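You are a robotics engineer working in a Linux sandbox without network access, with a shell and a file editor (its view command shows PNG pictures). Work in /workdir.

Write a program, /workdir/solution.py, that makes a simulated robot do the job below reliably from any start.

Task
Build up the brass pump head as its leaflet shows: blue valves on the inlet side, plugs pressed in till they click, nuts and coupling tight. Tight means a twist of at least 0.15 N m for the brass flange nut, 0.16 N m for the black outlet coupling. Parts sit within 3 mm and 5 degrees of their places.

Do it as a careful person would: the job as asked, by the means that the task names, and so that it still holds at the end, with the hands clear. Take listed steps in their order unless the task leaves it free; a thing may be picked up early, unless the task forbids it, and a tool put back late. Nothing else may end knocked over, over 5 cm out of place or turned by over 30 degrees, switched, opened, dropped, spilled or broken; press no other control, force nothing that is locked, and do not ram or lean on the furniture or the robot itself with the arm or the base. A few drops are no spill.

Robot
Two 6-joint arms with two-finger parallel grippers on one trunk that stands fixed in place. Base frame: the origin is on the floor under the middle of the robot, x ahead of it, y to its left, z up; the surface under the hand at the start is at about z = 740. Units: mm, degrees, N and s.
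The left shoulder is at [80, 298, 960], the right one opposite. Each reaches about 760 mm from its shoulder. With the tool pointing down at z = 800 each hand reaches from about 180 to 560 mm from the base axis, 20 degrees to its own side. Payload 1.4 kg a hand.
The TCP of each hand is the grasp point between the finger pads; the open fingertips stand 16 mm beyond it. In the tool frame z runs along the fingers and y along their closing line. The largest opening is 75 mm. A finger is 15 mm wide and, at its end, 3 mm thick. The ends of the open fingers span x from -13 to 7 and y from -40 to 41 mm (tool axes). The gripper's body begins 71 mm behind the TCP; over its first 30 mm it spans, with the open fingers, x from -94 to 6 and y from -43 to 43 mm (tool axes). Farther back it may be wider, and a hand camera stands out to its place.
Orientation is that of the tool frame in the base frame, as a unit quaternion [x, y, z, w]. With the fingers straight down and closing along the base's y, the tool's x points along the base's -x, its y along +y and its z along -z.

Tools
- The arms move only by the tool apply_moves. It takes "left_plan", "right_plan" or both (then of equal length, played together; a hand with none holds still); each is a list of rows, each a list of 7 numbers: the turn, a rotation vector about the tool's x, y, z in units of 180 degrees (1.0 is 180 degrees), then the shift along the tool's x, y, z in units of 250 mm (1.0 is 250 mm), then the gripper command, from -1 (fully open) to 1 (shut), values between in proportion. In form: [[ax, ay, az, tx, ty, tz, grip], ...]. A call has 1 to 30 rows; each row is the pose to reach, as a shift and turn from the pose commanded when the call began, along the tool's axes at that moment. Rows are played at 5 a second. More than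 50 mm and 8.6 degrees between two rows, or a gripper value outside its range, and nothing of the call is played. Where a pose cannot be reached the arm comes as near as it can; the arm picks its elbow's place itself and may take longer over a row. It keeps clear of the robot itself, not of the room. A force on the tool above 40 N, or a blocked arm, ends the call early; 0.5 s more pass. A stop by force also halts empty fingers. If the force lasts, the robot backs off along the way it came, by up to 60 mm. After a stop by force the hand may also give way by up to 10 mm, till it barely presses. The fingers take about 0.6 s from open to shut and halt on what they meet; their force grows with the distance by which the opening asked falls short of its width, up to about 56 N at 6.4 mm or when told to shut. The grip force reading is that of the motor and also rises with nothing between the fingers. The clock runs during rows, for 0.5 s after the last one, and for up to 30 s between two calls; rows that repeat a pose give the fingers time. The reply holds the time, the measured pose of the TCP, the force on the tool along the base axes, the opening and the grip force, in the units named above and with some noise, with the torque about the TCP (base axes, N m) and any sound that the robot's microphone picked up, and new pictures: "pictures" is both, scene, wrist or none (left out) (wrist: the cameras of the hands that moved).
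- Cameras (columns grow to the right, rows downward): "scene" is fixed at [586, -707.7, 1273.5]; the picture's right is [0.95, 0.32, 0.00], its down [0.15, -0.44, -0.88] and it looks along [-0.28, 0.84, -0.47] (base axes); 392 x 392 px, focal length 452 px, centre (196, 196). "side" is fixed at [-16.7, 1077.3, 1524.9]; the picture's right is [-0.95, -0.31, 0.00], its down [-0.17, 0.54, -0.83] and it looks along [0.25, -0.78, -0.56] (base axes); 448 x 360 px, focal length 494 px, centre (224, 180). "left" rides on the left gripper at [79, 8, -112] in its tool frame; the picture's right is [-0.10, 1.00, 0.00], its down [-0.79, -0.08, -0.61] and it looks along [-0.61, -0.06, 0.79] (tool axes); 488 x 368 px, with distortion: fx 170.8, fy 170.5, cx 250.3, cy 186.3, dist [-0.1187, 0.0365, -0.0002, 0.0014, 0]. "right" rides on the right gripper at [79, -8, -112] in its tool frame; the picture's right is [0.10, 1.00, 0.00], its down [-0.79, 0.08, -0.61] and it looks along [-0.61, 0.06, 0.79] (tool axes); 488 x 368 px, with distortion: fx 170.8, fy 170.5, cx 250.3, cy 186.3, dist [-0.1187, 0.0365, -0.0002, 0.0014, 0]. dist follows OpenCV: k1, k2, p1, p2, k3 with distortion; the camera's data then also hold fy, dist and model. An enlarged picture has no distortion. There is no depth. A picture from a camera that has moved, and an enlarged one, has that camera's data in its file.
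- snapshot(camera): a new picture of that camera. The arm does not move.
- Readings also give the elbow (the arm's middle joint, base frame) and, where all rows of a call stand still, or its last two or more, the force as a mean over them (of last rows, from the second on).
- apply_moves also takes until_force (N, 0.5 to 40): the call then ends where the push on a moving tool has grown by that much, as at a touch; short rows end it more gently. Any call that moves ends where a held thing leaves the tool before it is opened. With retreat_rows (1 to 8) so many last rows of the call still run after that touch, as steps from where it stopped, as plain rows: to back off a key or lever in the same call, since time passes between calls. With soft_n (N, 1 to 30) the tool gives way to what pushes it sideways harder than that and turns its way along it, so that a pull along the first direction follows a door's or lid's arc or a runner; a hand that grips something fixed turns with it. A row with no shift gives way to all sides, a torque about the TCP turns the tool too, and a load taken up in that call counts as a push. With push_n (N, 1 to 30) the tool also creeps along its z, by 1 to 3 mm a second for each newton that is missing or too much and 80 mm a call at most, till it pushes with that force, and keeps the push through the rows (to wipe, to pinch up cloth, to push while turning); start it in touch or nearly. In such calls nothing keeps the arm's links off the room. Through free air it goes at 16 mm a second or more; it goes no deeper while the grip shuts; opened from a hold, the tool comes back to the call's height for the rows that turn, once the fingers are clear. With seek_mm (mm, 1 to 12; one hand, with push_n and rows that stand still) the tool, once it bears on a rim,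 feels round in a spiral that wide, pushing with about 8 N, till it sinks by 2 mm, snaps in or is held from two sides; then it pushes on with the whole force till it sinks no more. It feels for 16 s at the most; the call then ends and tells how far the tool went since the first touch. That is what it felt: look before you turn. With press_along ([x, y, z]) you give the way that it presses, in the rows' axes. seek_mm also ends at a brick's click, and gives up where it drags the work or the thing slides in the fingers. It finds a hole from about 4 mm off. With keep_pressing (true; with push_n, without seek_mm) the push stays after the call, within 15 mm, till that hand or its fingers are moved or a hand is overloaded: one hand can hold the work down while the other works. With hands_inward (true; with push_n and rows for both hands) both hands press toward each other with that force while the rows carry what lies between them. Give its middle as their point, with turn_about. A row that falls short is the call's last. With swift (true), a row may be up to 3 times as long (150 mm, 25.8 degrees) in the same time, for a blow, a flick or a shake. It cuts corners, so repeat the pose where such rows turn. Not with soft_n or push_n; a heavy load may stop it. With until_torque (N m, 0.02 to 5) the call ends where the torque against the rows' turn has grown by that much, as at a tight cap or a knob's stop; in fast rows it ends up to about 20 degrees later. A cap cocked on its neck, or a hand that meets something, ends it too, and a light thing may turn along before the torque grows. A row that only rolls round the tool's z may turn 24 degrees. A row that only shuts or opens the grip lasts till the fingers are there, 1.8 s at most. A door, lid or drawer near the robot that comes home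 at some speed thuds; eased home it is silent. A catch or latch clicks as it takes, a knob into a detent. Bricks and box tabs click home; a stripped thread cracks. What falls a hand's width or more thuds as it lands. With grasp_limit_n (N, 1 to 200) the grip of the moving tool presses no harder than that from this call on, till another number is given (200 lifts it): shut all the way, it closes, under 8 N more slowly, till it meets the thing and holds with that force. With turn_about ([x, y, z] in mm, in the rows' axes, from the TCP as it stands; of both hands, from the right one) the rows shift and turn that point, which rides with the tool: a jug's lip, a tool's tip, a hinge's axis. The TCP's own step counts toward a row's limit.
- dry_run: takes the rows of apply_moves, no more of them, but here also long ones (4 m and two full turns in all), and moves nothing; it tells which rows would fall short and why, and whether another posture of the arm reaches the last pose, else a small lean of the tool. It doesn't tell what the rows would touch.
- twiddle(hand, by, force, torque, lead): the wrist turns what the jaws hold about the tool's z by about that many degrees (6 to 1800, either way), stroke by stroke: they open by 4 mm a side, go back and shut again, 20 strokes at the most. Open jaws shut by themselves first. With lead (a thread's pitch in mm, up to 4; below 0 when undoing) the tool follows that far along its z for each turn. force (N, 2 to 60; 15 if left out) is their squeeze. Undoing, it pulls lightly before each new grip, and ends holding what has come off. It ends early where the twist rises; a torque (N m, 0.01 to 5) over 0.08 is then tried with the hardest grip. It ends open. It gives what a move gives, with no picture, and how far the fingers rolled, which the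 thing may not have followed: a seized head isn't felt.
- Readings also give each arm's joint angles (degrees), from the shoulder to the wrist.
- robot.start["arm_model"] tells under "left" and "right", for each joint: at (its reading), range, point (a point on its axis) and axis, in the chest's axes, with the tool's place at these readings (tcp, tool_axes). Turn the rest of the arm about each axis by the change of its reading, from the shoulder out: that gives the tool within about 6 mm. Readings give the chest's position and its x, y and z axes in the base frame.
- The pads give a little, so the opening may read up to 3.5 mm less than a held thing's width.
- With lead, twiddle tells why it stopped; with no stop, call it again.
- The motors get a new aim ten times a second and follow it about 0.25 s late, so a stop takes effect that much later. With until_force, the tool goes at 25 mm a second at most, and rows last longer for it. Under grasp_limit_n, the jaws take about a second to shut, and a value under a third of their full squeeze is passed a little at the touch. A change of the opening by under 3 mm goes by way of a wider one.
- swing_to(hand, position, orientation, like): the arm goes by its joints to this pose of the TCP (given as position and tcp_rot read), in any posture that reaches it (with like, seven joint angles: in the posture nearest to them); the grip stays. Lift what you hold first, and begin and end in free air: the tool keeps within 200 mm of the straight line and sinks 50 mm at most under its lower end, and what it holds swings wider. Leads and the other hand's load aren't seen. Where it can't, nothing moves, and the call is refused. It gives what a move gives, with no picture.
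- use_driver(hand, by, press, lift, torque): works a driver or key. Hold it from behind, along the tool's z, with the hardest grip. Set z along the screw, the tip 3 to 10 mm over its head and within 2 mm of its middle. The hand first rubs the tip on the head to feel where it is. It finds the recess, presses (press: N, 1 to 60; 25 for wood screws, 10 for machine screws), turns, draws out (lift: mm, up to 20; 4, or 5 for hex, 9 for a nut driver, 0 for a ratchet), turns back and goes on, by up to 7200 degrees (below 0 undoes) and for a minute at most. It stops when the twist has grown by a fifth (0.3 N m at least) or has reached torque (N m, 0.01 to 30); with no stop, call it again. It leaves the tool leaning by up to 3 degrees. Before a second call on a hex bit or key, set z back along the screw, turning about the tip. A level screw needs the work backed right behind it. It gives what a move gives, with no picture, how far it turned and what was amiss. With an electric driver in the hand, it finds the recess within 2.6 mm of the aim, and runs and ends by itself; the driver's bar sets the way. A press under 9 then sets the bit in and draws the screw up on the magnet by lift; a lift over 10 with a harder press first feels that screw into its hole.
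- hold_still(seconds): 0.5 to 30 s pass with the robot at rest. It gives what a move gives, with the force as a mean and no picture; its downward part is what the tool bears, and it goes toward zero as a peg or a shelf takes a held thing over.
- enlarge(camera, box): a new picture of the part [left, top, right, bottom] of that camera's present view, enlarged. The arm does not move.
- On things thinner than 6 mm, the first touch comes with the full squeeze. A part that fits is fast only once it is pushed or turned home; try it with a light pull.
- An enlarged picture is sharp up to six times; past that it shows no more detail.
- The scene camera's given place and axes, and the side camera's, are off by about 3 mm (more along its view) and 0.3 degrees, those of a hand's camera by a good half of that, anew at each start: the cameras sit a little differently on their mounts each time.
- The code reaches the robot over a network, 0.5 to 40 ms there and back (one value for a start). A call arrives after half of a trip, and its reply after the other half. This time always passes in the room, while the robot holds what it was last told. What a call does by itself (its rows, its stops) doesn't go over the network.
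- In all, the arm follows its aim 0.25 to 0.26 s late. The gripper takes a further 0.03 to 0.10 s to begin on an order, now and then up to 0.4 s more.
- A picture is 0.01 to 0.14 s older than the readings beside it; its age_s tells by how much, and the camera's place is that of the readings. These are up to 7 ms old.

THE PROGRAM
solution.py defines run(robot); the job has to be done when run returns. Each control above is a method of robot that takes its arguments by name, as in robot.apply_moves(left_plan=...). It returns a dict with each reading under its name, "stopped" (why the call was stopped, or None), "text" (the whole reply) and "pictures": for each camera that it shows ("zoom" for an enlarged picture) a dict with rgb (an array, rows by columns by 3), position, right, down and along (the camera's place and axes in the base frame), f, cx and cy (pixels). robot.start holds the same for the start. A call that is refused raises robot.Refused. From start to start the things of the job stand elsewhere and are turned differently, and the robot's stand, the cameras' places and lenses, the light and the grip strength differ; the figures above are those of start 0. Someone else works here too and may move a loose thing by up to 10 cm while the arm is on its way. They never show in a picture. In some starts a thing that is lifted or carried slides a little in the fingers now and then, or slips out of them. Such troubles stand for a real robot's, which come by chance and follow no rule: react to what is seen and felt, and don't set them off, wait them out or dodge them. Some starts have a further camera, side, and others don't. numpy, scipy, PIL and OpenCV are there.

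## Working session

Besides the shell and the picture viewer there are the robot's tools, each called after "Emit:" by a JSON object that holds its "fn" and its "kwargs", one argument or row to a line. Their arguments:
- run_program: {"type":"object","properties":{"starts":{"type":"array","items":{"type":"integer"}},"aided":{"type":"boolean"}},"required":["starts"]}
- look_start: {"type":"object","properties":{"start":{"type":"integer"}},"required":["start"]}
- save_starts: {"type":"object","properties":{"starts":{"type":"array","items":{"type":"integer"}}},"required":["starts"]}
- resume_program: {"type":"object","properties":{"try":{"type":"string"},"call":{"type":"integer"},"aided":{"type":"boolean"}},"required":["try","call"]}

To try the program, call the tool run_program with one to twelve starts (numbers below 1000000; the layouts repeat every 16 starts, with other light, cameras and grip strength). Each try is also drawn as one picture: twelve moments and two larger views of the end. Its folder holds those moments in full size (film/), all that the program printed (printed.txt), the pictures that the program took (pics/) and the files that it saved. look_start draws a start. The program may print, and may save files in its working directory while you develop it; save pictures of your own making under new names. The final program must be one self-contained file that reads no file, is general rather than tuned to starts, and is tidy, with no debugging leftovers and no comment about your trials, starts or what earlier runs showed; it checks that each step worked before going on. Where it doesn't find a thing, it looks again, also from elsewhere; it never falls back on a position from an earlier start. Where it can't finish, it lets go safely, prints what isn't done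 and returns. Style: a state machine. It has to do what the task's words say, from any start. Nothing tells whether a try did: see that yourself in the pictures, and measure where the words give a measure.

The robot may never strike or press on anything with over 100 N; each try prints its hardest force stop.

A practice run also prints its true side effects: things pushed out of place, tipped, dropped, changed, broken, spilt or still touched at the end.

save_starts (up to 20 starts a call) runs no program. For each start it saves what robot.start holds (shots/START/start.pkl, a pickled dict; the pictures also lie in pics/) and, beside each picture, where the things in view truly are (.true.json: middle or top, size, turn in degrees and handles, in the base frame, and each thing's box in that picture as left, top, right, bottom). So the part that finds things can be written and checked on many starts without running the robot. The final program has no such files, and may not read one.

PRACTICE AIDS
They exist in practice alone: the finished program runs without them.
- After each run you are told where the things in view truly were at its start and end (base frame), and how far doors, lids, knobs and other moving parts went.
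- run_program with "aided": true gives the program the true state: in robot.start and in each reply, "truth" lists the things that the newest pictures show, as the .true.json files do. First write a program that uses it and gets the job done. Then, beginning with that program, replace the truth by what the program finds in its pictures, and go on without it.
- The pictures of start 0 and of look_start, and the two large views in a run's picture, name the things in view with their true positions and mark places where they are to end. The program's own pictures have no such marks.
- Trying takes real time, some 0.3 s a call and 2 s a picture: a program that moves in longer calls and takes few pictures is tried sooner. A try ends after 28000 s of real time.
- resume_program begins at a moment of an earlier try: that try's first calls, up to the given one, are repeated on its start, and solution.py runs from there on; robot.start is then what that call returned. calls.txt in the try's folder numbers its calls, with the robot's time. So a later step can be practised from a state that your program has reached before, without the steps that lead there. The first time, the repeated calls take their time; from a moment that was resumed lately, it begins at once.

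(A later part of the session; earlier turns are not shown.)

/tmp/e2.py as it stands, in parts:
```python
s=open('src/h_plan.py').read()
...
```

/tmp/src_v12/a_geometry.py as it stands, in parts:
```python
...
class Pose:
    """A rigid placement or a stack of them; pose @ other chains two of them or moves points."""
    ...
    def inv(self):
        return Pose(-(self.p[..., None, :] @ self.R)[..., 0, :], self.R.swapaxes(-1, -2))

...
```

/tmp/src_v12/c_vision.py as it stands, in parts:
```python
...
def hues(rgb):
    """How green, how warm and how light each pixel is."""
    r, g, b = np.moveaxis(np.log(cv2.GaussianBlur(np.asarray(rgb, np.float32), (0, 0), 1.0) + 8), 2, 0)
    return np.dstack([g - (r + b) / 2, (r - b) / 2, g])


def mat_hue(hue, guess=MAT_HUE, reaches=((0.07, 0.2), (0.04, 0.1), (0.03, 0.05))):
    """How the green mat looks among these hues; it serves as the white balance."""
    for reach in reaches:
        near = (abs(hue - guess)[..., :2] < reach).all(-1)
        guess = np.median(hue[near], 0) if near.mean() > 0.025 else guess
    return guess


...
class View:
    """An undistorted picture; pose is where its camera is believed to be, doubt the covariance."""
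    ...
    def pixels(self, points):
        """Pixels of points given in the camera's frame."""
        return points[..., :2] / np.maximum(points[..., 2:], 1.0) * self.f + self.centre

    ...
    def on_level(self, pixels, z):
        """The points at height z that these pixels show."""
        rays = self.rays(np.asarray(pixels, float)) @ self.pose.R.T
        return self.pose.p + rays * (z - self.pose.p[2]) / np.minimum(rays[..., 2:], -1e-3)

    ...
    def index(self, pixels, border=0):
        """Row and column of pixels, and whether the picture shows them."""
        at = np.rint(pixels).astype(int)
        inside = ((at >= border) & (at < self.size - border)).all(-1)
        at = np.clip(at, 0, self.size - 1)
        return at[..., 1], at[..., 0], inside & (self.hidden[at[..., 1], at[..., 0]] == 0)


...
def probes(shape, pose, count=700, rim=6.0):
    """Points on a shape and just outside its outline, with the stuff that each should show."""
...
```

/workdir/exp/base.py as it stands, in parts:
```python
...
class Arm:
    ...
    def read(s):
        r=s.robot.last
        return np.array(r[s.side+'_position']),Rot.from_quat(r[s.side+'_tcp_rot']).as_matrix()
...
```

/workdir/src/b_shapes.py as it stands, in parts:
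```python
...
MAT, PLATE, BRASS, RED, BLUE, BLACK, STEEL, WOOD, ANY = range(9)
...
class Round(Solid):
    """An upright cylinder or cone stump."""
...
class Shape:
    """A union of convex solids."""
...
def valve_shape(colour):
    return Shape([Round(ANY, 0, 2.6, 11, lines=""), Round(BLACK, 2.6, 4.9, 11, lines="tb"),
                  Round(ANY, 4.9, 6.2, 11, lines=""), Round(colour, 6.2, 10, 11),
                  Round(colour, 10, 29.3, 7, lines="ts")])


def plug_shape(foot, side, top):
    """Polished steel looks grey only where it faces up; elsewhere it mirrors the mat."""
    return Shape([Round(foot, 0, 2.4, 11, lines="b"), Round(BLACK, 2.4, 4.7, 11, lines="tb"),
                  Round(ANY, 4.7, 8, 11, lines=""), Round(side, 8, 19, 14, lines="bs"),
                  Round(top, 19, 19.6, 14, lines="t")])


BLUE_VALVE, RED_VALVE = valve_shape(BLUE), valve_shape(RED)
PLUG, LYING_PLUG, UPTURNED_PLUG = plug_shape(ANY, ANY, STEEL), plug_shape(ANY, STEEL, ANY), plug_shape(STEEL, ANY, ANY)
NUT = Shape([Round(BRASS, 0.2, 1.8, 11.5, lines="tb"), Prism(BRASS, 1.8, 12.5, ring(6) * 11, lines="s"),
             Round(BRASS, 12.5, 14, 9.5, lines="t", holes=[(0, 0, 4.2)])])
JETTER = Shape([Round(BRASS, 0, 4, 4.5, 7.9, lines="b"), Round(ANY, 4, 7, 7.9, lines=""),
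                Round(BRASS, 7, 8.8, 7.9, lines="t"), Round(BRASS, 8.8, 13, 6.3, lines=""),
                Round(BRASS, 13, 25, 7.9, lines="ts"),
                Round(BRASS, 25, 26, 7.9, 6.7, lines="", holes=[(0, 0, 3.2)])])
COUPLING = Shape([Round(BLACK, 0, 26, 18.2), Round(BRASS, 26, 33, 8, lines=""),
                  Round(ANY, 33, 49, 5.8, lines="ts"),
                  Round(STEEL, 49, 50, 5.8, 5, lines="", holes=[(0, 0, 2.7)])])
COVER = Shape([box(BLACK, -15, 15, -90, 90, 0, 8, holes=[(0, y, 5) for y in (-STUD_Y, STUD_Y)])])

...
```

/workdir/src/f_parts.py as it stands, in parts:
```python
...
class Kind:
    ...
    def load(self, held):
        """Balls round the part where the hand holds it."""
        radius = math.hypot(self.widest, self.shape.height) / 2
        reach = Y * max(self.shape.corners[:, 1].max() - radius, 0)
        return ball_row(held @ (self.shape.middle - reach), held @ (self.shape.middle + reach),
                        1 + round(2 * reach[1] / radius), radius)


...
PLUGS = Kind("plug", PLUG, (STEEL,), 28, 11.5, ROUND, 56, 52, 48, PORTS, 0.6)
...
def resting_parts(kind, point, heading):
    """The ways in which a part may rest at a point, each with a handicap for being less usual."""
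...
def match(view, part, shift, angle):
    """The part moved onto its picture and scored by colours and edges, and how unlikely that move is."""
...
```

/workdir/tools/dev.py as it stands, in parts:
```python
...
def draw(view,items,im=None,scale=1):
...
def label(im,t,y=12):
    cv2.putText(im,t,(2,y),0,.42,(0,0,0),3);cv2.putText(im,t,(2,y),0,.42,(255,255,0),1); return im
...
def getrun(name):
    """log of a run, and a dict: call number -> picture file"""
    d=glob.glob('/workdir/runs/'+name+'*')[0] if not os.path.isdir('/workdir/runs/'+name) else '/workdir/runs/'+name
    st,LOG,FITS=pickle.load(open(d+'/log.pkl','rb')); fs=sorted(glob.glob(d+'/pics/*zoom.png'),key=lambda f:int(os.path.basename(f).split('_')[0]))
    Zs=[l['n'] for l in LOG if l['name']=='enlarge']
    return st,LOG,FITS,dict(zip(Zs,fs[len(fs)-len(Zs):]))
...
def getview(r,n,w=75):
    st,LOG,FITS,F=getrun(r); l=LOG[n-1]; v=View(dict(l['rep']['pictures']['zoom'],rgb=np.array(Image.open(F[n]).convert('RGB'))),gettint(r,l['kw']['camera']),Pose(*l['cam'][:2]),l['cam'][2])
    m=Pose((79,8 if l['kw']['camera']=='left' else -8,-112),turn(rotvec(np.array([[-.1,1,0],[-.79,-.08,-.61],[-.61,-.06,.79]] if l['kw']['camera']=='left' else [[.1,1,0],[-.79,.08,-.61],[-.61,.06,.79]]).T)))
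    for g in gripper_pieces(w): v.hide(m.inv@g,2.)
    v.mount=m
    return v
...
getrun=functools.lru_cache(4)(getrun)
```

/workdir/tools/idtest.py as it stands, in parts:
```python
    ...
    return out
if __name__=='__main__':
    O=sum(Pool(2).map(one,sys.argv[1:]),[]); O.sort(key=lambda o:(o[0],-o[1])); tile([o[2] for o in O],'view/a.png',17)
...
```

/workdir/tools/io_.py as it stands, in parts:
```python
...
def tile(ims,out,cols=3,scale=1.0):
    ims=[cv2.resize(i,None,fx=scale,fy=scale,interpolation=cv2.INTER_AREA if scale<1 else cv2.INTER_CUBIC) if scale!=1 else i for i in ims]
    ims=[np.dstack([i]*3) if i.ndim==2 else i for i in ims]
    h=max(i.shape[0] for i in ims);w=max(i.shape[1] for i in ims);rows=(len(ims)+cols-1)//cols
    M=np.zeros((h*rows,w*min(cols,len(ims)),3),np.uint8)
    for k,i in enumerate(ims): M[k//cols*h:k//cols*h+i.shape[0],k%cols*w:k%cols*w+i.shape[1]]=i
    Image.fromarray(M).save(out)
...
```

```bash
cd /workdir && for s in 164 166 169 168; do echo "=== $s"; tac runs/041_start$s/notes.txt | sed '/DROP/q' | tac | grep -v "sight\|>> swing" | cut -c1-150 | head -42; done; sed -n '1,122p;158,183p;238,262p' src/h_plan.py
```

```text
=== 164
[162 214s] DROP 6
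[163 217s]    >> apply_moves heard: thud
[163 217s] MISHAP practice drop
[163 217s] RECOVER
[164 218s] SEARCH
[169 221s] CHOOSE plug (-27.0, -43.0)
[169 221s] SURVEY
[204 260s]   identify red valve 0.51 [283.4 432.8 749.5] tilt 80 heading 102
[205 260s]   identify blue valve 0.55 [325.2 457.4 748.8] tilt 79 heading 104
[205 260s]   parts [3, 3, 6, 2, 4, 1, 1] [406.31 35.76 740.]
[205 260s] CHOOSE plug (-27.0, -43.0)
[205 260s] SURVEY
[235 296s]   parts [3, 3, 6, 2, 4, 1, 1] [406.31 35.76 740.]
[235 296s] CHOOSE plug (-27.0, -43.0)
[235 296s] FINISH
=== 166
[290 389s] DROP 14
[291 390s]    >> apply_moves heard: thud
[291 390s] MISHAP practice drop
[291 390s] RECOVER
[292 392s] SEARCH
[296 394s]   identify plug 0.84 [478.3 220. 749.7] tilt 0 heading 0
[296 394s] CHOOSE plug (-27.0, -43.0)
[296 394s]   plan left 5.48 [-11. 36. 107. 14. -2. -10.] lean 20
[296 394s] APPROACH
[300 400s]   identify plug 0.73 [473.6 220.4 749.5] tilt 0 heading 0
[300 400s]   plan left 5.11 [-11. 35. 109. 14. -2. -10.] lean 20
[300 400s] GRASP
[301 404s]   down [-0.34 -2.48 1.39]
[302 406s] MISHAP the fingers didn't close on the plug
[302 406s] RECOVER
[303 407s] SEARCH
[307 410s]   identify plug 0.81 [487.3 216.5 749.7] tilt 0 heading 0
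[308 410s] CHOOSE plug (-27.0, -43.0)
[308 410s]   plan left 5.47 [-12. 38. 103. 18. -7. -25.] lean 20
[308 410s] APPROACH
[312 416s]   identify plug 0.71 [482.6 214.2 749.5] tilt 0 heading 0
[312 416s]   plan left 5.12 [-13. 37. 104. 18. -7. -25.] lean 20
[312 416s] GRASP
[314 422s]   down [-1.05 1.9 1.61]
[315 423s] MISHAP the fingers didn't close on the plug
[315 423s] RECOVER
[316 424s] SEARCH
[320 427s]   identify plug 0.81 [497.7 223.4 749.7] tilt 0 heading 0
[322 427s] CHOOSE plug (-27.0, -43.0)
[322 427s]   plan left 5.48 [-10. 39. 101. 17. -1. -9.] lean 20
[322 427s] APPROACH
[326 434s]   identify plug 0.74 [494.2 223.2 749.5] tilt 0 heading 0
[326 434s]   plan left 5.12 [-10. 38. 103. 16. -2. -9.] lean 20
[326 434s] TIME CAP
[326 434s] FINISH
=== 169
[223 308s] DROP 10
[224 311s]    >> apply_moves heard: thud
[224 311s] MISHAP practice drop
[224 311s] RECOVER
[225 312s] SEARCH
[229 314s]   identify plug 0.62 [406.8 279.4 753.5] tilt 97 heading -166
[231 314s] CHOOSE plug (-27.0, -43.0)
[231 314s]   plan left 10.24 [-7. 21. 148. -29. -12. -16.] lean 40
[231 314s] APPROACH
[235 324s]   identify plug 0.53 [403.8 281.2 753.] tilt 82 heading 177
[235 324s]   plan None
[235 324s] APPROACH
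[239 339s]   gauge 0.44 [1.74 2.44 -0.27]
[241 339s]   identify plug 0.55 [404.2 281.4 752.9] tilt 82 heading 168
[241 339s]   plan None
[241 339s] RAKE
[242 349s]   trim [-5.42 0.97 -0.] [-0.32 1.52 0.48 -1.68 -0.45 -0.79]
[243 351s]   trim [2.19 -0.69 -0.] [-0.08 0.43 0.29 -0.97 -0.4 -0.22]
[244 352s]   trim [-0.58 -0.44 -0.] [-0.18 0.4 0.27 -0.8 -0.8 -0.22]
[245 354s] DRAG
[245 354s]   hooked [-0.77 -0.65 0.62]
[247 357s]   dragged [-73.75 32.63 -18.22] [-62.83 40.95 0.] [0.7 -0.5 0.67 0.57 1.47 0.95] [3.7 -0.4 -5.3]
[249 360s] SEARCH
[253 364s]   identify plug 0.60 [390.8 282.2 752.8] tilt 94 heading -130
[254 364s]   identify red valve 0.50 [280.4 429.2 754.6] tilt 0 heading 0
[256 364s]   identify blue valve 0.51 [324.3 453.7 754.6] tilt 0 heading 0
[256 364s] CHOOSE plug (-27.0, -43.0)
[256 364s]   plan left 10.36 [-16. 24. 138. -2. -34. -59.] lean 40
[256 364s] APPROACH
[260 376s]   identify plug 0.52 [385.8 272. 756.7] tilt 92 heading 113
[260 376s] MISHAP the plug doesn't lie as it did
[260 376s] RECOVER
[261 379s] SEARCH
[265 382s]   identify plug 0.59 [390.9 281.9 752.8] tilt 94 heading -132
[269 382s]   identify blue valve 0.53 [323.5 451.7 754.7] tilt 0 heading 0
[269 382s] CHOOSE plug (-27.0, -43.0)
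[269 382s]   plan left 10.43 [-16. 24. 139. -4. -33. -57.] lean 40
[269 382s] APPROACH
[273 394s]   identify plug 0.52 [390.4 280.1 753.9] tilt 87 heading 162
[273 394s]   plan None
[273 394s] APPROACH
[277 408s]   gauge 0.36 [-0.69 6.11 -1.46]
=== 168
[155 210s] DROP 6
[156 212s]    >> apply_moves heard: thud
[156 212s] MISHAP practice drop
[156 212s] RECOVER
[157 213s] SEARCH
[161 216s]   identify red valve 0.82 [554.8 405.6 751.] tilt 102 heading 83
[162 216s]   identify plug 0.63 [484.5 402. 753.5] tilt 91 heading -153
[163 216s] CHOOSE plug (-27.0, -43.0)
[163 216s] SURVEY
[175 231s]   identify plug 0.54 [378.4 -116.8 755.3] tilt 106 heading 45
[202 260s]   parts [3, 3, 6, 2, 4, 1, 1] [550.12 100.47 740.]
[202 260s] CHOOSE plug (-27.0, -43.0)
[202 260s] SURVEY
[236 297s]   parts [3, 3, 6, 2, 4, 1, 1] [550.12 100.47 740.]
[236 297s] CHOOSE plug (-27.0, -43.0)
[236 297s] FINISH
# ----------------------------------------------------------------------------------------------
# Planning: poses of the tool are tried by the hundred, and rated for reach and room
# ----------------------------------------------------------------------------------------------

PAD = Pose((0, 0, TIP - 5))    # the point between the fingertips that is put on a part
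HOVER = 45.0
RACK = 12.0    # the height of the bars on which the covers lie
LEANS = np.array([-36, -24, -12, 0, 10, 20, 30, 40, 50]) * DEG
FLATTEST = 54 * DEG    # the lean at which the hand's camera just clears the mat
HEEL = np.array([-7, 0, TIP])    # the back corner of the fingertips
ARCHES = [size * DEG * np.array(arch) for size in (0, 3, 6, 10, 15, 20, 27, 35)
          for arch in ((0, -1, 0, 1, 0, 0), (0, -0.6, -0.8, 1.1, 0, 0), (0, 0.2, -1.5, 0.8, 0, 0))][2:]


def tool_turn(heading, lean, side=0.0):
    """The fingers point down, but for a lean towards the heading and one across it."""
    return spin(Z, heading) @ spin(X, side + 0 * lean) @ spin(Y, math.pi - lean)


def dip(lean):
    """How far the fingertips reach below the pad's point."""
    return 7 * abs(np.sin(lean)) + 5 * np.cos(lean)


def upright_grip(kind, heading, lean):
    """The tool's pose on an upright part, counted from the middle of its base."""
    return Pose(np.multiply.outer(kind.tip + dip(lean), Z)) @ tool_turn(heading, lean) @ PAD.inv


def bite(cover, tools):
    """How far the higher of the two fingertips reaches below the top of a cover."""
    tips = [cover.pose.inv @ tools @ np.array([(-7, y, TIP), (7, y, TIP)]) for y in (-15, 15)]
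    return COVER.height - np.array(tips)[..., 2].min(-1).max(0)


def cover_grips(bench, part):
    """Poses in which the tool can take a cover, with a cost for each; its rack may hold up the fingertips."""
    heading, along, lean, side = combinations(part.heading + np.array([-90, 90]) * DEG, np.linspace(-22, 22, 9),
                                              LEANS[1:-1], np.array([0, -7, 7, -14, 14, -20, 20]) * DEG)
    turned, pads = tool_turn(heading, lean, side), part.pose @ (COVER.middle + np.outer(along, Y))
    closing = turned.R[:, :, 1]
    askew = np.arcsin(abs(closing @ part.pose.up))
    sunk = np.minimum(pads[:, 2] - MAT_Z - 0.8 - dip(lean) - 25 * abs(np.sin(side)), 5)
    tools = Pose(pads - sunk[:, None] * (Z - closing * closing[:, 2:])) @ turned @ PAD.inv
    beside = tools @ np.transpose(combinations((-12, 0, 7), (-29, 29), [TIP]))
    held_up = np.where(bench.clutter(beside)[0] < 4, MAT_Z + RACK - beside[..., 2], 0).max(1).clip(0)
    depth = bite(part, tools.shifted(np.outer(held_up, Z)))
    cost = 3 * lean ** 2 + 8 * askew + abs(along) / 15 + np.maximum(7 - depth, 0)
    return tools, np.where((depth > 2.5) & (askew < 24 * DEG), cost, np.inf)


def grips(part):
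    """Poses in which the tool can take any other part, with a cost for each."""
    kind = part.kind
    sides = 2 if part.lying else kind.sides
    heading, lean = combinations(part.heading * (sides != ROUND) + np.arange(sides) * 2 * math.pi / sides,
                                 np.r_[LEANS, FLATTEST])
    if part.lying:
        point = part.pose @ (Z * min(kind.tip + 7, kind.shape.height - 4))
        height = np.maximum(point[2], MAT_Z + 2 + dip(lean))
    else:
        point, tip = part.middle, kind.tip if part.upright else max(3, kind.shape.height - 17)
        height = point[2] - kind.shape.middle[2] + dip(lean) + tip
    tools = Pose(point * (X + Y) + np.outer(height, Z)) @ tool_turn(heading, lean) @ PAD.inv
    return tools, abs(lean) + 4 * (lean == FLATTEST)


def slides(kind, held):
    """Where a part may have got to between the fingers: guesses, each with its covariance."""
    if kind is not COVERS:
        by_nipple = [held @ Pose((kind.tip + 10 - kind.shape.height) * Z)] * (kind is COUPLINGS)
        return [(guess, spread_about(guess, PAD, [3, 0.6, 3], [0.7, 6, 0.7])) for guess in [held] + by_nipple]
    pivot = Pose(held @ kind.shape.middle, held.R)
    guesses = [pivot @ spin(axis, angle * DEG) @ pivot.inv @ held
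               for axis, angle in ((X, 0), (X, -12), (X, 12), (Y, -24), (Y, 24))]
    return [(guess, spread_about(guess, pivot, [0.8, 4, 4], [4, 4, 1.2])) for guess in guesses]


def way_off(tools):
    """How fingers leave what is between them: along their pads, upwards, and outwards near the stand."""
    way = Z + np.multiply.outer(np.clip((STAND_FRONT + 50 - tools.p[..., 0]) / 55, 0, 1), X)
    return way - tools.R[..., 1] * (way * tools.R[..., 1]).sum(-1, keepdims=True)


def posture_cost(q):
    """Grows towards the ends of the joints' ranges, and above all as the arm comes straight."""
    cost = (2 * np.exp(-slack(q).clip(0) / (6 * DEG)) + 3 * np.exp((35 * DEG - q[..., ELBOW]) / (12 * DEG))
            + q[..., SIDE] ** 2)
    return np.where((slack(q) > 2.5 * DEG) & (q[..., ELBOW] > 33 * DEG), cost, np.inf)


def rate(bench, arm, tools, opening, rises, but=None, way=Z):
    """The cost of each pose in a stack, also when it is raised along way; inf where it can't be had."""
    q = np.array([arm.calibration.joints(tools.shifted(rise * way)) for rise in rises])
    cost = posture_cost(q).max(0)
    for level in q:
        k = np.flatnonzero(np.isfinite(cost))
        if len(k):
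            centres, radii = arm_balls(arm, level[k], opening)
            known, clutter, mat = bench.gaps(centres, radii, but)
            clutter += 12 * (but is not None and but.kind is COVERS)    # its rack may be touched
            nearest = np.minimum(np.minimum(known, clutter).clip(-5), np.where(radii > 4, mat, FAR).clip(0))
            cost[k] += (np.sqrt(radii) * np.exp(-nearest / (2 + radii / 8))).sum(1) / 3
            cost[k[(np.minimum(known, mat) < 0.3 + radii / 8).any(1) | ~allowed(arm, level[k], opening)]] = np.inf
    return cost


def best_landing(bench, arm, kind, tools, rise, extra=0.0):
    """Of these poses for letting go of a part, the best and its cost."""
    cost = rate(bench, arm, tools, kind.width + 10, (0, rise / 2, rise)) + extra
    cost += 0.2 * abs(arm.calibration.joints(tools)[:, ROLL]) + 0.5 * (math.pi - tools.tilt)
    return tools[cost.argmin()], cost.min()


def best_seating(bench, arm, kind, held, place):
    """The tool's best pose with a held part at its seat, and the cost."""
    sides = 2 if kind is COVERS else ROUND
    tools = bench.seat(kind, place) @ spin(Z, np.arange(sides) * 2 * math.pi / sides) @ held.inv
    deepest = kind.seat - 1.5 if kind is PLUGS else kind.entered
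    tool, cost = best_landing(bench, arm, kind, tools.shifted((deepest - kind.seat) * Z), kind.rim - deepest + 35)
    return tool.shifted((kind.seat - deepest) * Z), cost

def plan_pick(bench, arms, part, onward, spurned):
    """The best way to take a part, or None.

    onward(arm, held) is the cost of what follows; poses like the spurned ones are avoided.
    """
    opening, plans = max(part.kind.width, part.kind.widest - 4) + 13, []
    tools, own_cost = cover_grips(bench, part) if part.kind is COVERS else grips(part)
    failures = sum(norm(tools.twist_to(tool) * np.repeat([1, 1 / DEG], 3), axis=1) < 18 for tool in spurned)
    own_cost = own_cost + np.where(failures < 3, 5 * failures, np.inf)
    for arm in arms:
        cost = own_cost + rate(bench, arm, tools, opening, (0, 15, HOVER), part, way_off(tools))
        cost += 0.5 * np.sqrt(abs(arm.calibration.joints(tools.shifted(HOVER * Z)) - arm.q).max(1))
        tried = set()
        for k in np.argsort(cost)[:np.isfinite(cost).sum()]:
            held = tools[k].inv @ part.pose
            hold = tuple(np.round(held.up, 1))
            if hold not in tried and len(tried) < 50 and all(cost[k] + 2 < plan.cost for plan in plans):
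                tried.add(hold)
                plans.append(Plan(arm, part, tools[k], opening, cost[k] + onward(arm, held)))
    return cheapest(plans)


def cheapest(plans):
    return min((plan for plan in plans if math.isfinite(plan.cost)), key=lambda plan: plan.cost, default=None)


def plan_rake(bench, arms, part):
    """How the fingers, laid aslant over a part that is too far off, can rake it nearer; or None."""
    top, plans = np.r_[part.middle[:2], (part.pose @ part.kind.shape.corners)[:, 2].max()], []
    swing, slant, roll, beyond = combinations(np.arange(-36, 37, 6) * DEG, np.arange(48, 73, 4) * DEG,
                                              np.outer((-1, 1), (50, 58, 66, 74, 82, 100)).ravel() * DEG, (-3, 1, 5, 9))
    corner = Pose(np.c_[7 * np.sign(np.cos(roll)), -3 * np.sign(roll), TIP + 0 * roll])
    for arm in arms:
        outward = math.atan2(*(top - arm.chain.foot)[1::-1])
        tools = (Pose(top + np.outer(beyond, spin(Z, outward) @ X))
                 @ tool_turn(outward + swing, slant) @ spin(Z, roll) @ corner.inv)
        own_cost = rate(bench, arm, tools, 0, (0, HOVER), part, way_off(tools)) + 2 * abs(swing) - 3 * beyond
        best = np.argsort(own_cost)[:60]
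        for askew, length in zip(*combinations(np.array([-30, -15, 0, 15, 30]) * DEG, (25, 50, 75))):
            way, along = spin(Z, outward + askew) @ -X, np.linspace(0, length, 7)
            tight = (bench.room(top + np.outer(along, way), part) - part.kind.widest / 2 - 8).clip(-20, 0)
            level, slipped = (rate(bench, arm, tools[best].shifted(-drop * Z), 0, along[::2], part, way)
                              for drop in (0, 8))
            taking = rate(bench, arm, grips(part)[0], part.kind.widest + 9, (length - 14, length), part, way).min()
            cost = (own_cost[best] + level + np.minimum(slipped, 12) + min(taking, 12)
                    + 4 * abs(askew) - length / 10 - tight.sum())
            plans.append(Plan(arm, part, tools[best[cost.argmin()]], 0, cost.min(), np.outer(along, way)))
    return cheapest(plans)


@dataclass
```

```bash
cd /workdir && cat tools/show.py; cat > /tmp/v1.py <<'E'
from dev import *
ims=[]
for a in sys.argv[2:]:
    r,ns=a.split(':'); r='041_start'+r if '_' not in r else r; st,LOG,FITS,P=getrun(r)
    for n in map(int,ns.split(',')):
        im=np.array(Image.open(P[n]).convert('RGB')); F=[f for f in FITS if f['n']==n and f['name'] not in('HEAD',)]
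        t=f'{r[9:]}:{n}'
        if F:
            f=max(F,key=lambda f:f['support']); t+=f" {f['name'][:5]} {f['support']:.2f}"
            c=f['pix'].mean(0); s=max(np.ptp(f['pix'],axis=0).max()*.9,20); k=150/s
            im=cv2.resize(cv2.getRectSubPix(im,(int(2*s),)*2,tuple(map(float,c))),(300,300),interpolation=cv2.INTER_CUBIC)
            for p in f['pix']: cv2.circle(im,tuple(np.rint((p-c)*k+150).astype(int)),1,(255,0,0),-1)
        ims.append(label(cv2.resize(im,(300,300)),t))
tile(ims,f'view/{sys.argv[1]}.png',6)
E
./py /tmp/v1.py v1 166:296,300,307,312,320,326 169:229,235,241,253,260,265,273 168:162 160:80,87,92,99; ./py - <<'E'
from dev import *
st,LOG,FITS,P=getrun('041_start166')
for l in LOG[283:316]:
    if l['name']=='apply_moves': print(l['n'],l['rep']['left_position'],l['rep']['left_width'],l['rep']['left_finger_force'],l['rep']['left_wrist_force'])
E
```

```text
"""./py tools/show.py RUN first last [cols] [size] [cam]: enlarged pictures of a run with their fits"""
from dev import *
d=glob.glob('runs/'+sys.argv[1]+'*')[0]; a,b=int(sys.argv[2]),int(sys.argv[3]); cols=int(sys.argv[4]) if len(sys.argv)>4 else 5; size=int(sys.argv[5]) if len(sys.argv)>5 else 320
only=sys.argv[6].split(',') if len(sys.argv)>6 else None
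st,LOG,FITS=pickle.load(open(d+'/log.pkl','rb')); fs=sorted(glob.glob(d+'/pics/*zoom.png'),key=lambda f:int(os.path.basename(f).split('_')[0])); ims=[]
Zs=[l for l in LOG if l['name']=='enlarge']
for l,f in zip(Zs,fs[len(fs)-len(Zs):]):
    F=[x for x in FITS if x['n']==l['n']]
    if not a<=l['n']<=b or (only and l['kw']['camera'] not in only and not any(x['name'] in only for x in F) and str(l['n']) not in only): continue
    im=np.array(Image.open(f).convert('RGB')); k=size/max(im.shape[:2]); im=cv2.resize(((im/255.)**.75*255).astype(np.uint8),None,fx=k,fy=k,interpolation=cv2.INTER_AREA if k<1 else cv2.INTER_CUBIC)
    F=sorted(F,key=lambda x:-x['support'])[:3]
    for x,c in list(zip(F,[(0,255,255),(255,0,255),(255,128,0)]))[::-1]:
        for p in x['pix']:
            u=((p+.5)*k-.5).round().astype(int)
            if 0<=u[0]<im.shape[1] and 0<=u[1]<im.shape[0]: im[u[1],u[0]]=c
    ims.append(label(im,f"{l['n']} "+' '.join(f"{x['name'][:5]} {x['support']:.2f}" for x in F)))
tile(ims,'view/a.png',cols)
286 [509.2, 244.4, 776.5] 40.6 0.0 [-1.2, -0.8, 3.0]
287 [509.3, 243.6, 777.2] 25.4 56.3 [-1.2, -0.6, 2.4]
288 [511.3, 243.4, 824.1] 25.4 56.7 [0.0, -0.9, -4.3]
290 [477.5, 260.5, 899.1] 25.4 56.8 [6.6, -1.5, -0.3]
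291 [486.3, 190.8, 900.7] 74.9 0.0 [-7.5, 3.0, -1.7]
292 [488.9, 192.4, 935.1] 74.9 0.1 [-0.1, 0.0, -3.6]
293 [468.7, 196.4, 967.5] 74.9 0.0 [-9.5, 0.4, -3.6]
297 [468.6, 196.3, 968.5] 40.9 0.1 [-4.8, 1.5, -2.6]
298 [471.6, 214.9, 821.2] 40.9 0.0 [7.8, -2.4, -1.6]
301 [469.0, 214.9, 776.4] 40.9 0.1 [0.6, -0.4, 2.8]
302 [470.7, 214.3, 778.1] 0.0 32.5 [-2.3, -0.3, 0.4]
303 [471.0, 213.8, 808.8] 0.0 33.0 [0.9, 0.6, -3.9]
304 [458.4, 219.1, 966.0] 74.9 0.0 [0.1, 0.1, -3.2]
309 [458.3, 219.3, 966.2] 40.9 0.2 [-1.2, -0.3, -2.2]
310 [481.0, 213.3, 820.1] 40.9 0.0 [0.7, 0.6, 3.4]
313 [477.4, 210.6, 820.7] 40.9 0.1 [6.9, -1.3, -2.3]
314 [476.9, 209.4, 776.2] 40.9 0.2 [-1.1, 1.3, 3.0]
315 [479.2, 209.6, 778.6] 0.0 32.9 [-1.8, 1.3, 0.0]
316 [478.9, 211.9, 808.6] 0.0 33.2 [-0.7, -0.8, -5.3]
```

View /workdir/view/v1.png

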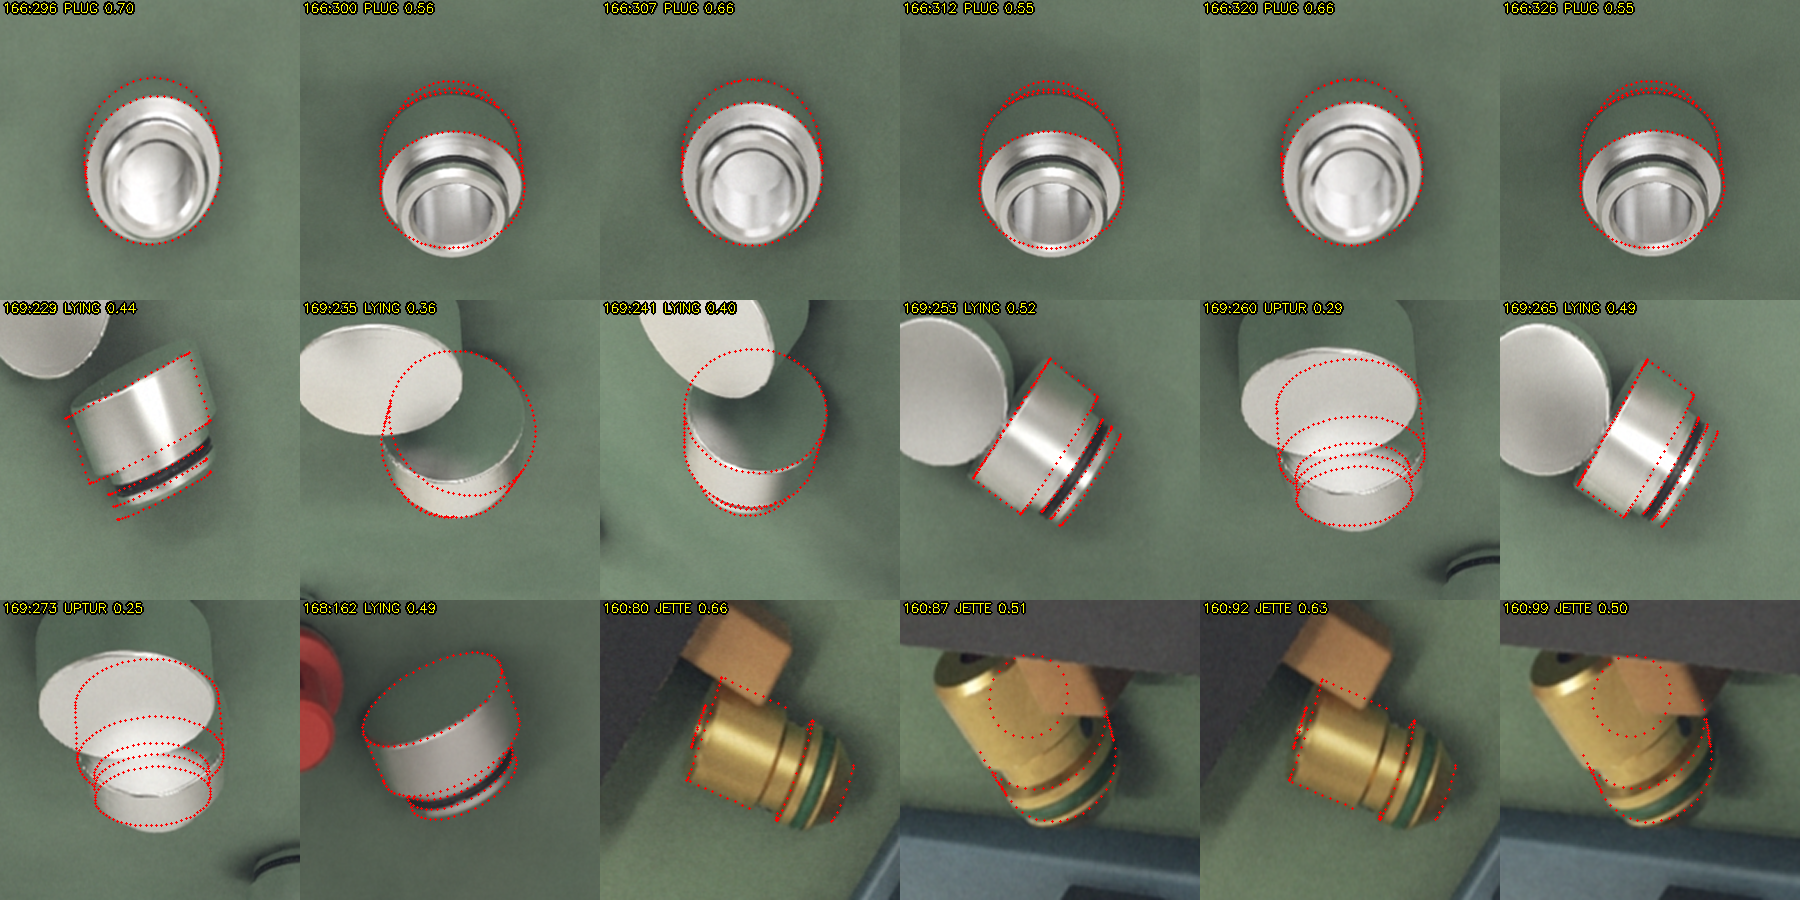

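```bash
cd /workdir && cat > /tmp/set.py <<'E'
from dev import *
def rawview(d,fn,cam):
    f=f'{d}/pics/{fn}'; J=json.load(open(f[:-3]+'json')); J=J.get('camera',J) if isinstance(J.get('camera'),dict) else J
    tint=mat_hue(hues(np.array(Image.open(f'{d}/pics/000_{cam}.png').convert('RGB'))))
    return View(dict(J,rgb=np.array(Image.open(f).convert('RGB'))),tint)
def logview(r,n):
    st,LOG,FITS,P=getrun(r); f=[f for f in FITS if f['n']==n and f['name']=='PLUG'][0]
    v=getview(r,n); v.hidden=cv2.imdecode(f['hidden'],0); v.pose=Pose(*f['cam']); pt=v.pose@Pose(*f['prior'])@PLUG.middle; pt[2]=751
    return v,pt
S=[]
for n in (382,386,439,444,458,462):
    v=rawview('runs/040_start206',f'{n}_zoom.png','left'); S.append(('lie',v,v.on_level(v.size/2,751)))
for tag,r,ns in [('lie','041_start169',(229,253,265,241)),('lie','041_start168',(162,)),('inv','041_start166',(296,300,307,312,320,326)),
  ('no','037_start191',(120,27)),('no','037_start174',(42,)),('no','032_start165',(39,)),('no','032_start160',(36,)),('no','032_start162',(36,)),('no','037_start125',(28,)),('no','032_start163',(38,)),('no','037_start185',(46,)),('no','032_start170',(390,))]:
    for n in ns: S.append((tag,*logview(r,n)))
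for r in ('041_start163','041_start164','041_start170','032_start161','032_start167'):
    st,LOG,FITS,P=getrun(r); ns=[f['n'] for f in FITS if f['name']=='PLUG' and f['support']>.45 and any(g['n']==f['n'] and g['name']=='COUPLING' for g in FITS)]
    for n in ns[::max(1,len(ns)//5)][:5]: S.append(('up',*logview(r,n)))
pickle.dump([(t,dict(v.__dict__,pose=(v.pose.p,v.pose.R),mount=None),p) for t,v,p in S],open('/tmp/plugset.pkl','wb')); print(len(S))
E
./py /tmp/set.py
cat > /tmp/ev.py <<'E'
from dev import *
from multiprocessing import Pool
S=pickle.load(open('/tmp/plugset.pkl','rb'))
def one(k):
    t,d,pt=S[k]; v=View.__new__(View); v.__dict__=dict(d,pose=Pose(*d['pose']))
    R=[match(v,g,6,25)[0] for g,h in resting_parts(PLUGS,pt,0)]; ly=max(R[2:],key=lambda p:p.score)
    b={'lie':ly,'no':ly,'inv':R[1],'up':R[1]}[t]
    pose=v.pose.inv@ly.pose; pts,st=probes(ly.look,pose); r,c,sh=v.index(v.pixels(pose@pts)); tone=v.tone[r,c].mean(1)
    con=np.median(tone[st==STEEL])-np.median(tone[st==BLACK]) if (st==BLACK).any() else 9
    im=draw(v,[(b.look,v.pose.inv@b.pose,(255,0,0))]); c=v.pixels(v.pose.inv@pt); s=25*v.f/(v.pose.inv@pt)[2]
    im=cv2.resize(cv2.getRectSubPix(im,(int(2*s),)*2,tuple(c)),(200,200),interpolation=cv2.INTER_AREA)
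    return f'{t} up {R[0].score:.2f} inv {R[1].score:.2f} lie {ly.score:.2f} ring {(st==BLACK).sum()} contrast {con:.2f}',label(im,f'{t} {b.score:.2f}')
if __name__=='__main__':
    O=Pool(2).map(one,range(len(S))); print('\n'.join(o[0] for o in O)); tile([o[1] for o in O[:27]],'view/ev.png',9)
E
python3 - <<'E'
p='/workdir/src/b_shapes.py'; s=open(p).read()
old=s[s.index('def plug_shape'):s.index('NUT = Shape(')]
new='''BLUE_VALVE, RED_VALVE = valve_shape(BLUE), valve_shape(RED)
# A polished plug looks like steel only where it faces up; elsewhere it mirrors the mat.
SEAL = Round(BLACK, 2.4, 4.7, 11, lines="tb")
PLUG = Shape([Round(ANY, 0, 2.4, 11, lines="b"), SEAL, Round(ANY, 4.7, 8, 11, lines=""),
              Round(ANY, 8, 19, 14, lines="bs"), Round(STEEL, 19, 19.6, 14, lines="t")])
LYING_PLUG = Shape([Round(ANY, 0.4, 2.4, 10.3, 11, lines="b"), SEAL, Round(ANY, 4.7, 7.2, 11, lines=""),
                    Round(ANY, 7.2, 7.6, 14, lines=""), Round(STEEL, 7.6, 19.4, 14, lines="s"),
                    Round(ANY, 19.4, 19.8, 14, lines="t")])
UPTURNED_PLUG = Shape([Round(STEEL, 0, 0.3, 10.5, lines="b", holes=[(0, 0, 7.7)]), Round(ANY, 0.3, 2.4, 11, lines=""),
                       SEAL, Round(ANY, 4.7, 7.2, 11, lines=""), Round(STEEL, 7.2, 7.6, 14, lines="b"),
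                       Round(ANY, 7.6, 19.6, 14, lines="s")])
'''
open(p,'w').write(s.replace(old,new))
E
time ./py /tmp/ev.py
```

```text
52
lie up 0.42 inv 0.48 lie 0.64 ring 18 contrast 0.47
lie up 0.43 inv 0.46 lie 0.69 ring 18 contrast 0.51
lie up 0.44 inv 0.49 lie 0.66 ring 21 contrast 0.56
lie up 0.42 inv 0.47 lie 0.66 ring 16 contrast 0.49
lie up 0.41 inv 0.50 lie 0.62 ring 21 contrast 0.60
lie up 0.42 inv 0.50 lie 0.70 ring 18 contrast 0.54
lie up 0.43 inv 0.45 lie 0.66 ring 26 contrast 0.71
lie up 0.49 inv 0.49 lie 0.61 ring 29 contrast 0.64
lie up 0.47 inv 0.48 lie 0.64 ring 28 contrast 0.64
lie up 0.29 inv 0.39 lie 0.54 ring 6 contrast 0.25
lie up 0.38 inv 0.44 lie 0.65 ring 16 contrast 0.51
inv up 0.84 inv 0.84 lie 0.67 ring 19 contrast -0.02
inv up 0.73 inv 0.82 lie 0.65 ring 8 contrast -0.09
inv up 0.81 inv 0.84 lie 0.66 ring 16 contrast 0.01
inv up 0.71 inv 0.82 lie 0.65 ring 9 contrast -0.11
inv up 0.81 inv 0.84 lie 0.65 ring 17 contrast -0.02
inv up 0.74 inv 0.82 lie 0.65 ring 8 contrast -0.12
no up 0.39 inv 0.37 lie 0.64 ring 28 contrast 0.09
no up 0.33 inv 0.33 lie 0.55 ring 30 contrast 0.18
no up 0.40 inv 0.36 lie 0.61 ring 30 contrast 0.21
no up 0.39 inv 0.35 lie 0.59 ring 30 contrast 0.07
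no up 0.42 inv 0.38 lie 0.60 ring 30 contrast 0.23
no up 0.40 inv 0.36 lie 0.58 ring 30 contrast 0.11
no up 0.34 inv 0.35 lie 0.56 ring 30 contrast 0.15
no up 0.37 inv 0.35 lie 0.59 ring 30 contrast 0.13
no up 0.46 inv 0.42 lie 0.57 ring 28 contrast 0.00
no up 0.40 inv 0.38 lie 0.57 ring 31 contrast 0.25
up up 0.84 inv 0.62 lie 0.54 ring 19 contrast 0.17
up up 0.84 inv 0.64 lie 0.62 ring 20 contrast -0.09
up up 0.81 inv 0.67 lie 0.64 ring 18 contrast 0.15
up up 0.83 inv 0.63 lie 0.60 ring 20 contrast 0.02
up up 0.82 inv 0.68 lie 0.65 ring 20 contrast 0.19
up up 0.83 inv 0.64 lie 0.60 ring 19 contrast -0.01
up up 0.81 inv 0.58 lie 0.63 ring 9 contrast -0.00
up up 0.75 inv 0.52 lie 0.59 ring 3 contrast 0.01
up up 0.83 inv 0.66 lie 0.64 ring 20 contrast -0.01
up up 0.79 inv 0.62 lie 0.66 ring 15 contrast 0.28
up up 0.84 inv 0.65 lie 0.64 ring 19 contrast -0.03
up up 0.79 inv 0.58 lie 0.64 ring 8 contrast 0.02
up up 0.81 inv 0.60 lie 0.64 ring 9 contrast 0.01
up up 0.83 inv 0.64 lie 0.62 ring 17 contrast -0.00
up up 0.81 inv 0.54 lie 0.68 ring 2 contrast 0.06
up up 0.81 inv 0.65 lie 0.61 ring 19 contrast 0.00
up up 0.80 inv 0.57 lie 0.66 ring 2 contrast 0.07
up up 0.00 inv 0.37 lie 0.50 ring 9 contrast 0.00
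up up 0.79 inv 0.63 lie 0.60 ring 16 contrast 0.02
up up 0.79 inv 0.50 lie 0.64 ring 1 contrast 0.44
up up 0.83 inv 0.63 lie 0.61 ring 17 contrast -0.07
up up 0.78 inv 0.60 lie 0.57 ring 19 contrast -0.03
up up 0.77 inv 0.58 lie 0.63 ring 3 contrast 0.03
up up 0.66 inv 0.29 lie 0.33 ring 13 contrast 0.15
up up 0.79 inv 0.50 lie 0.65 ring 0 contrast 9.00
real	0m15.228s
user	0m26.216s
sys	0m2.121s
```

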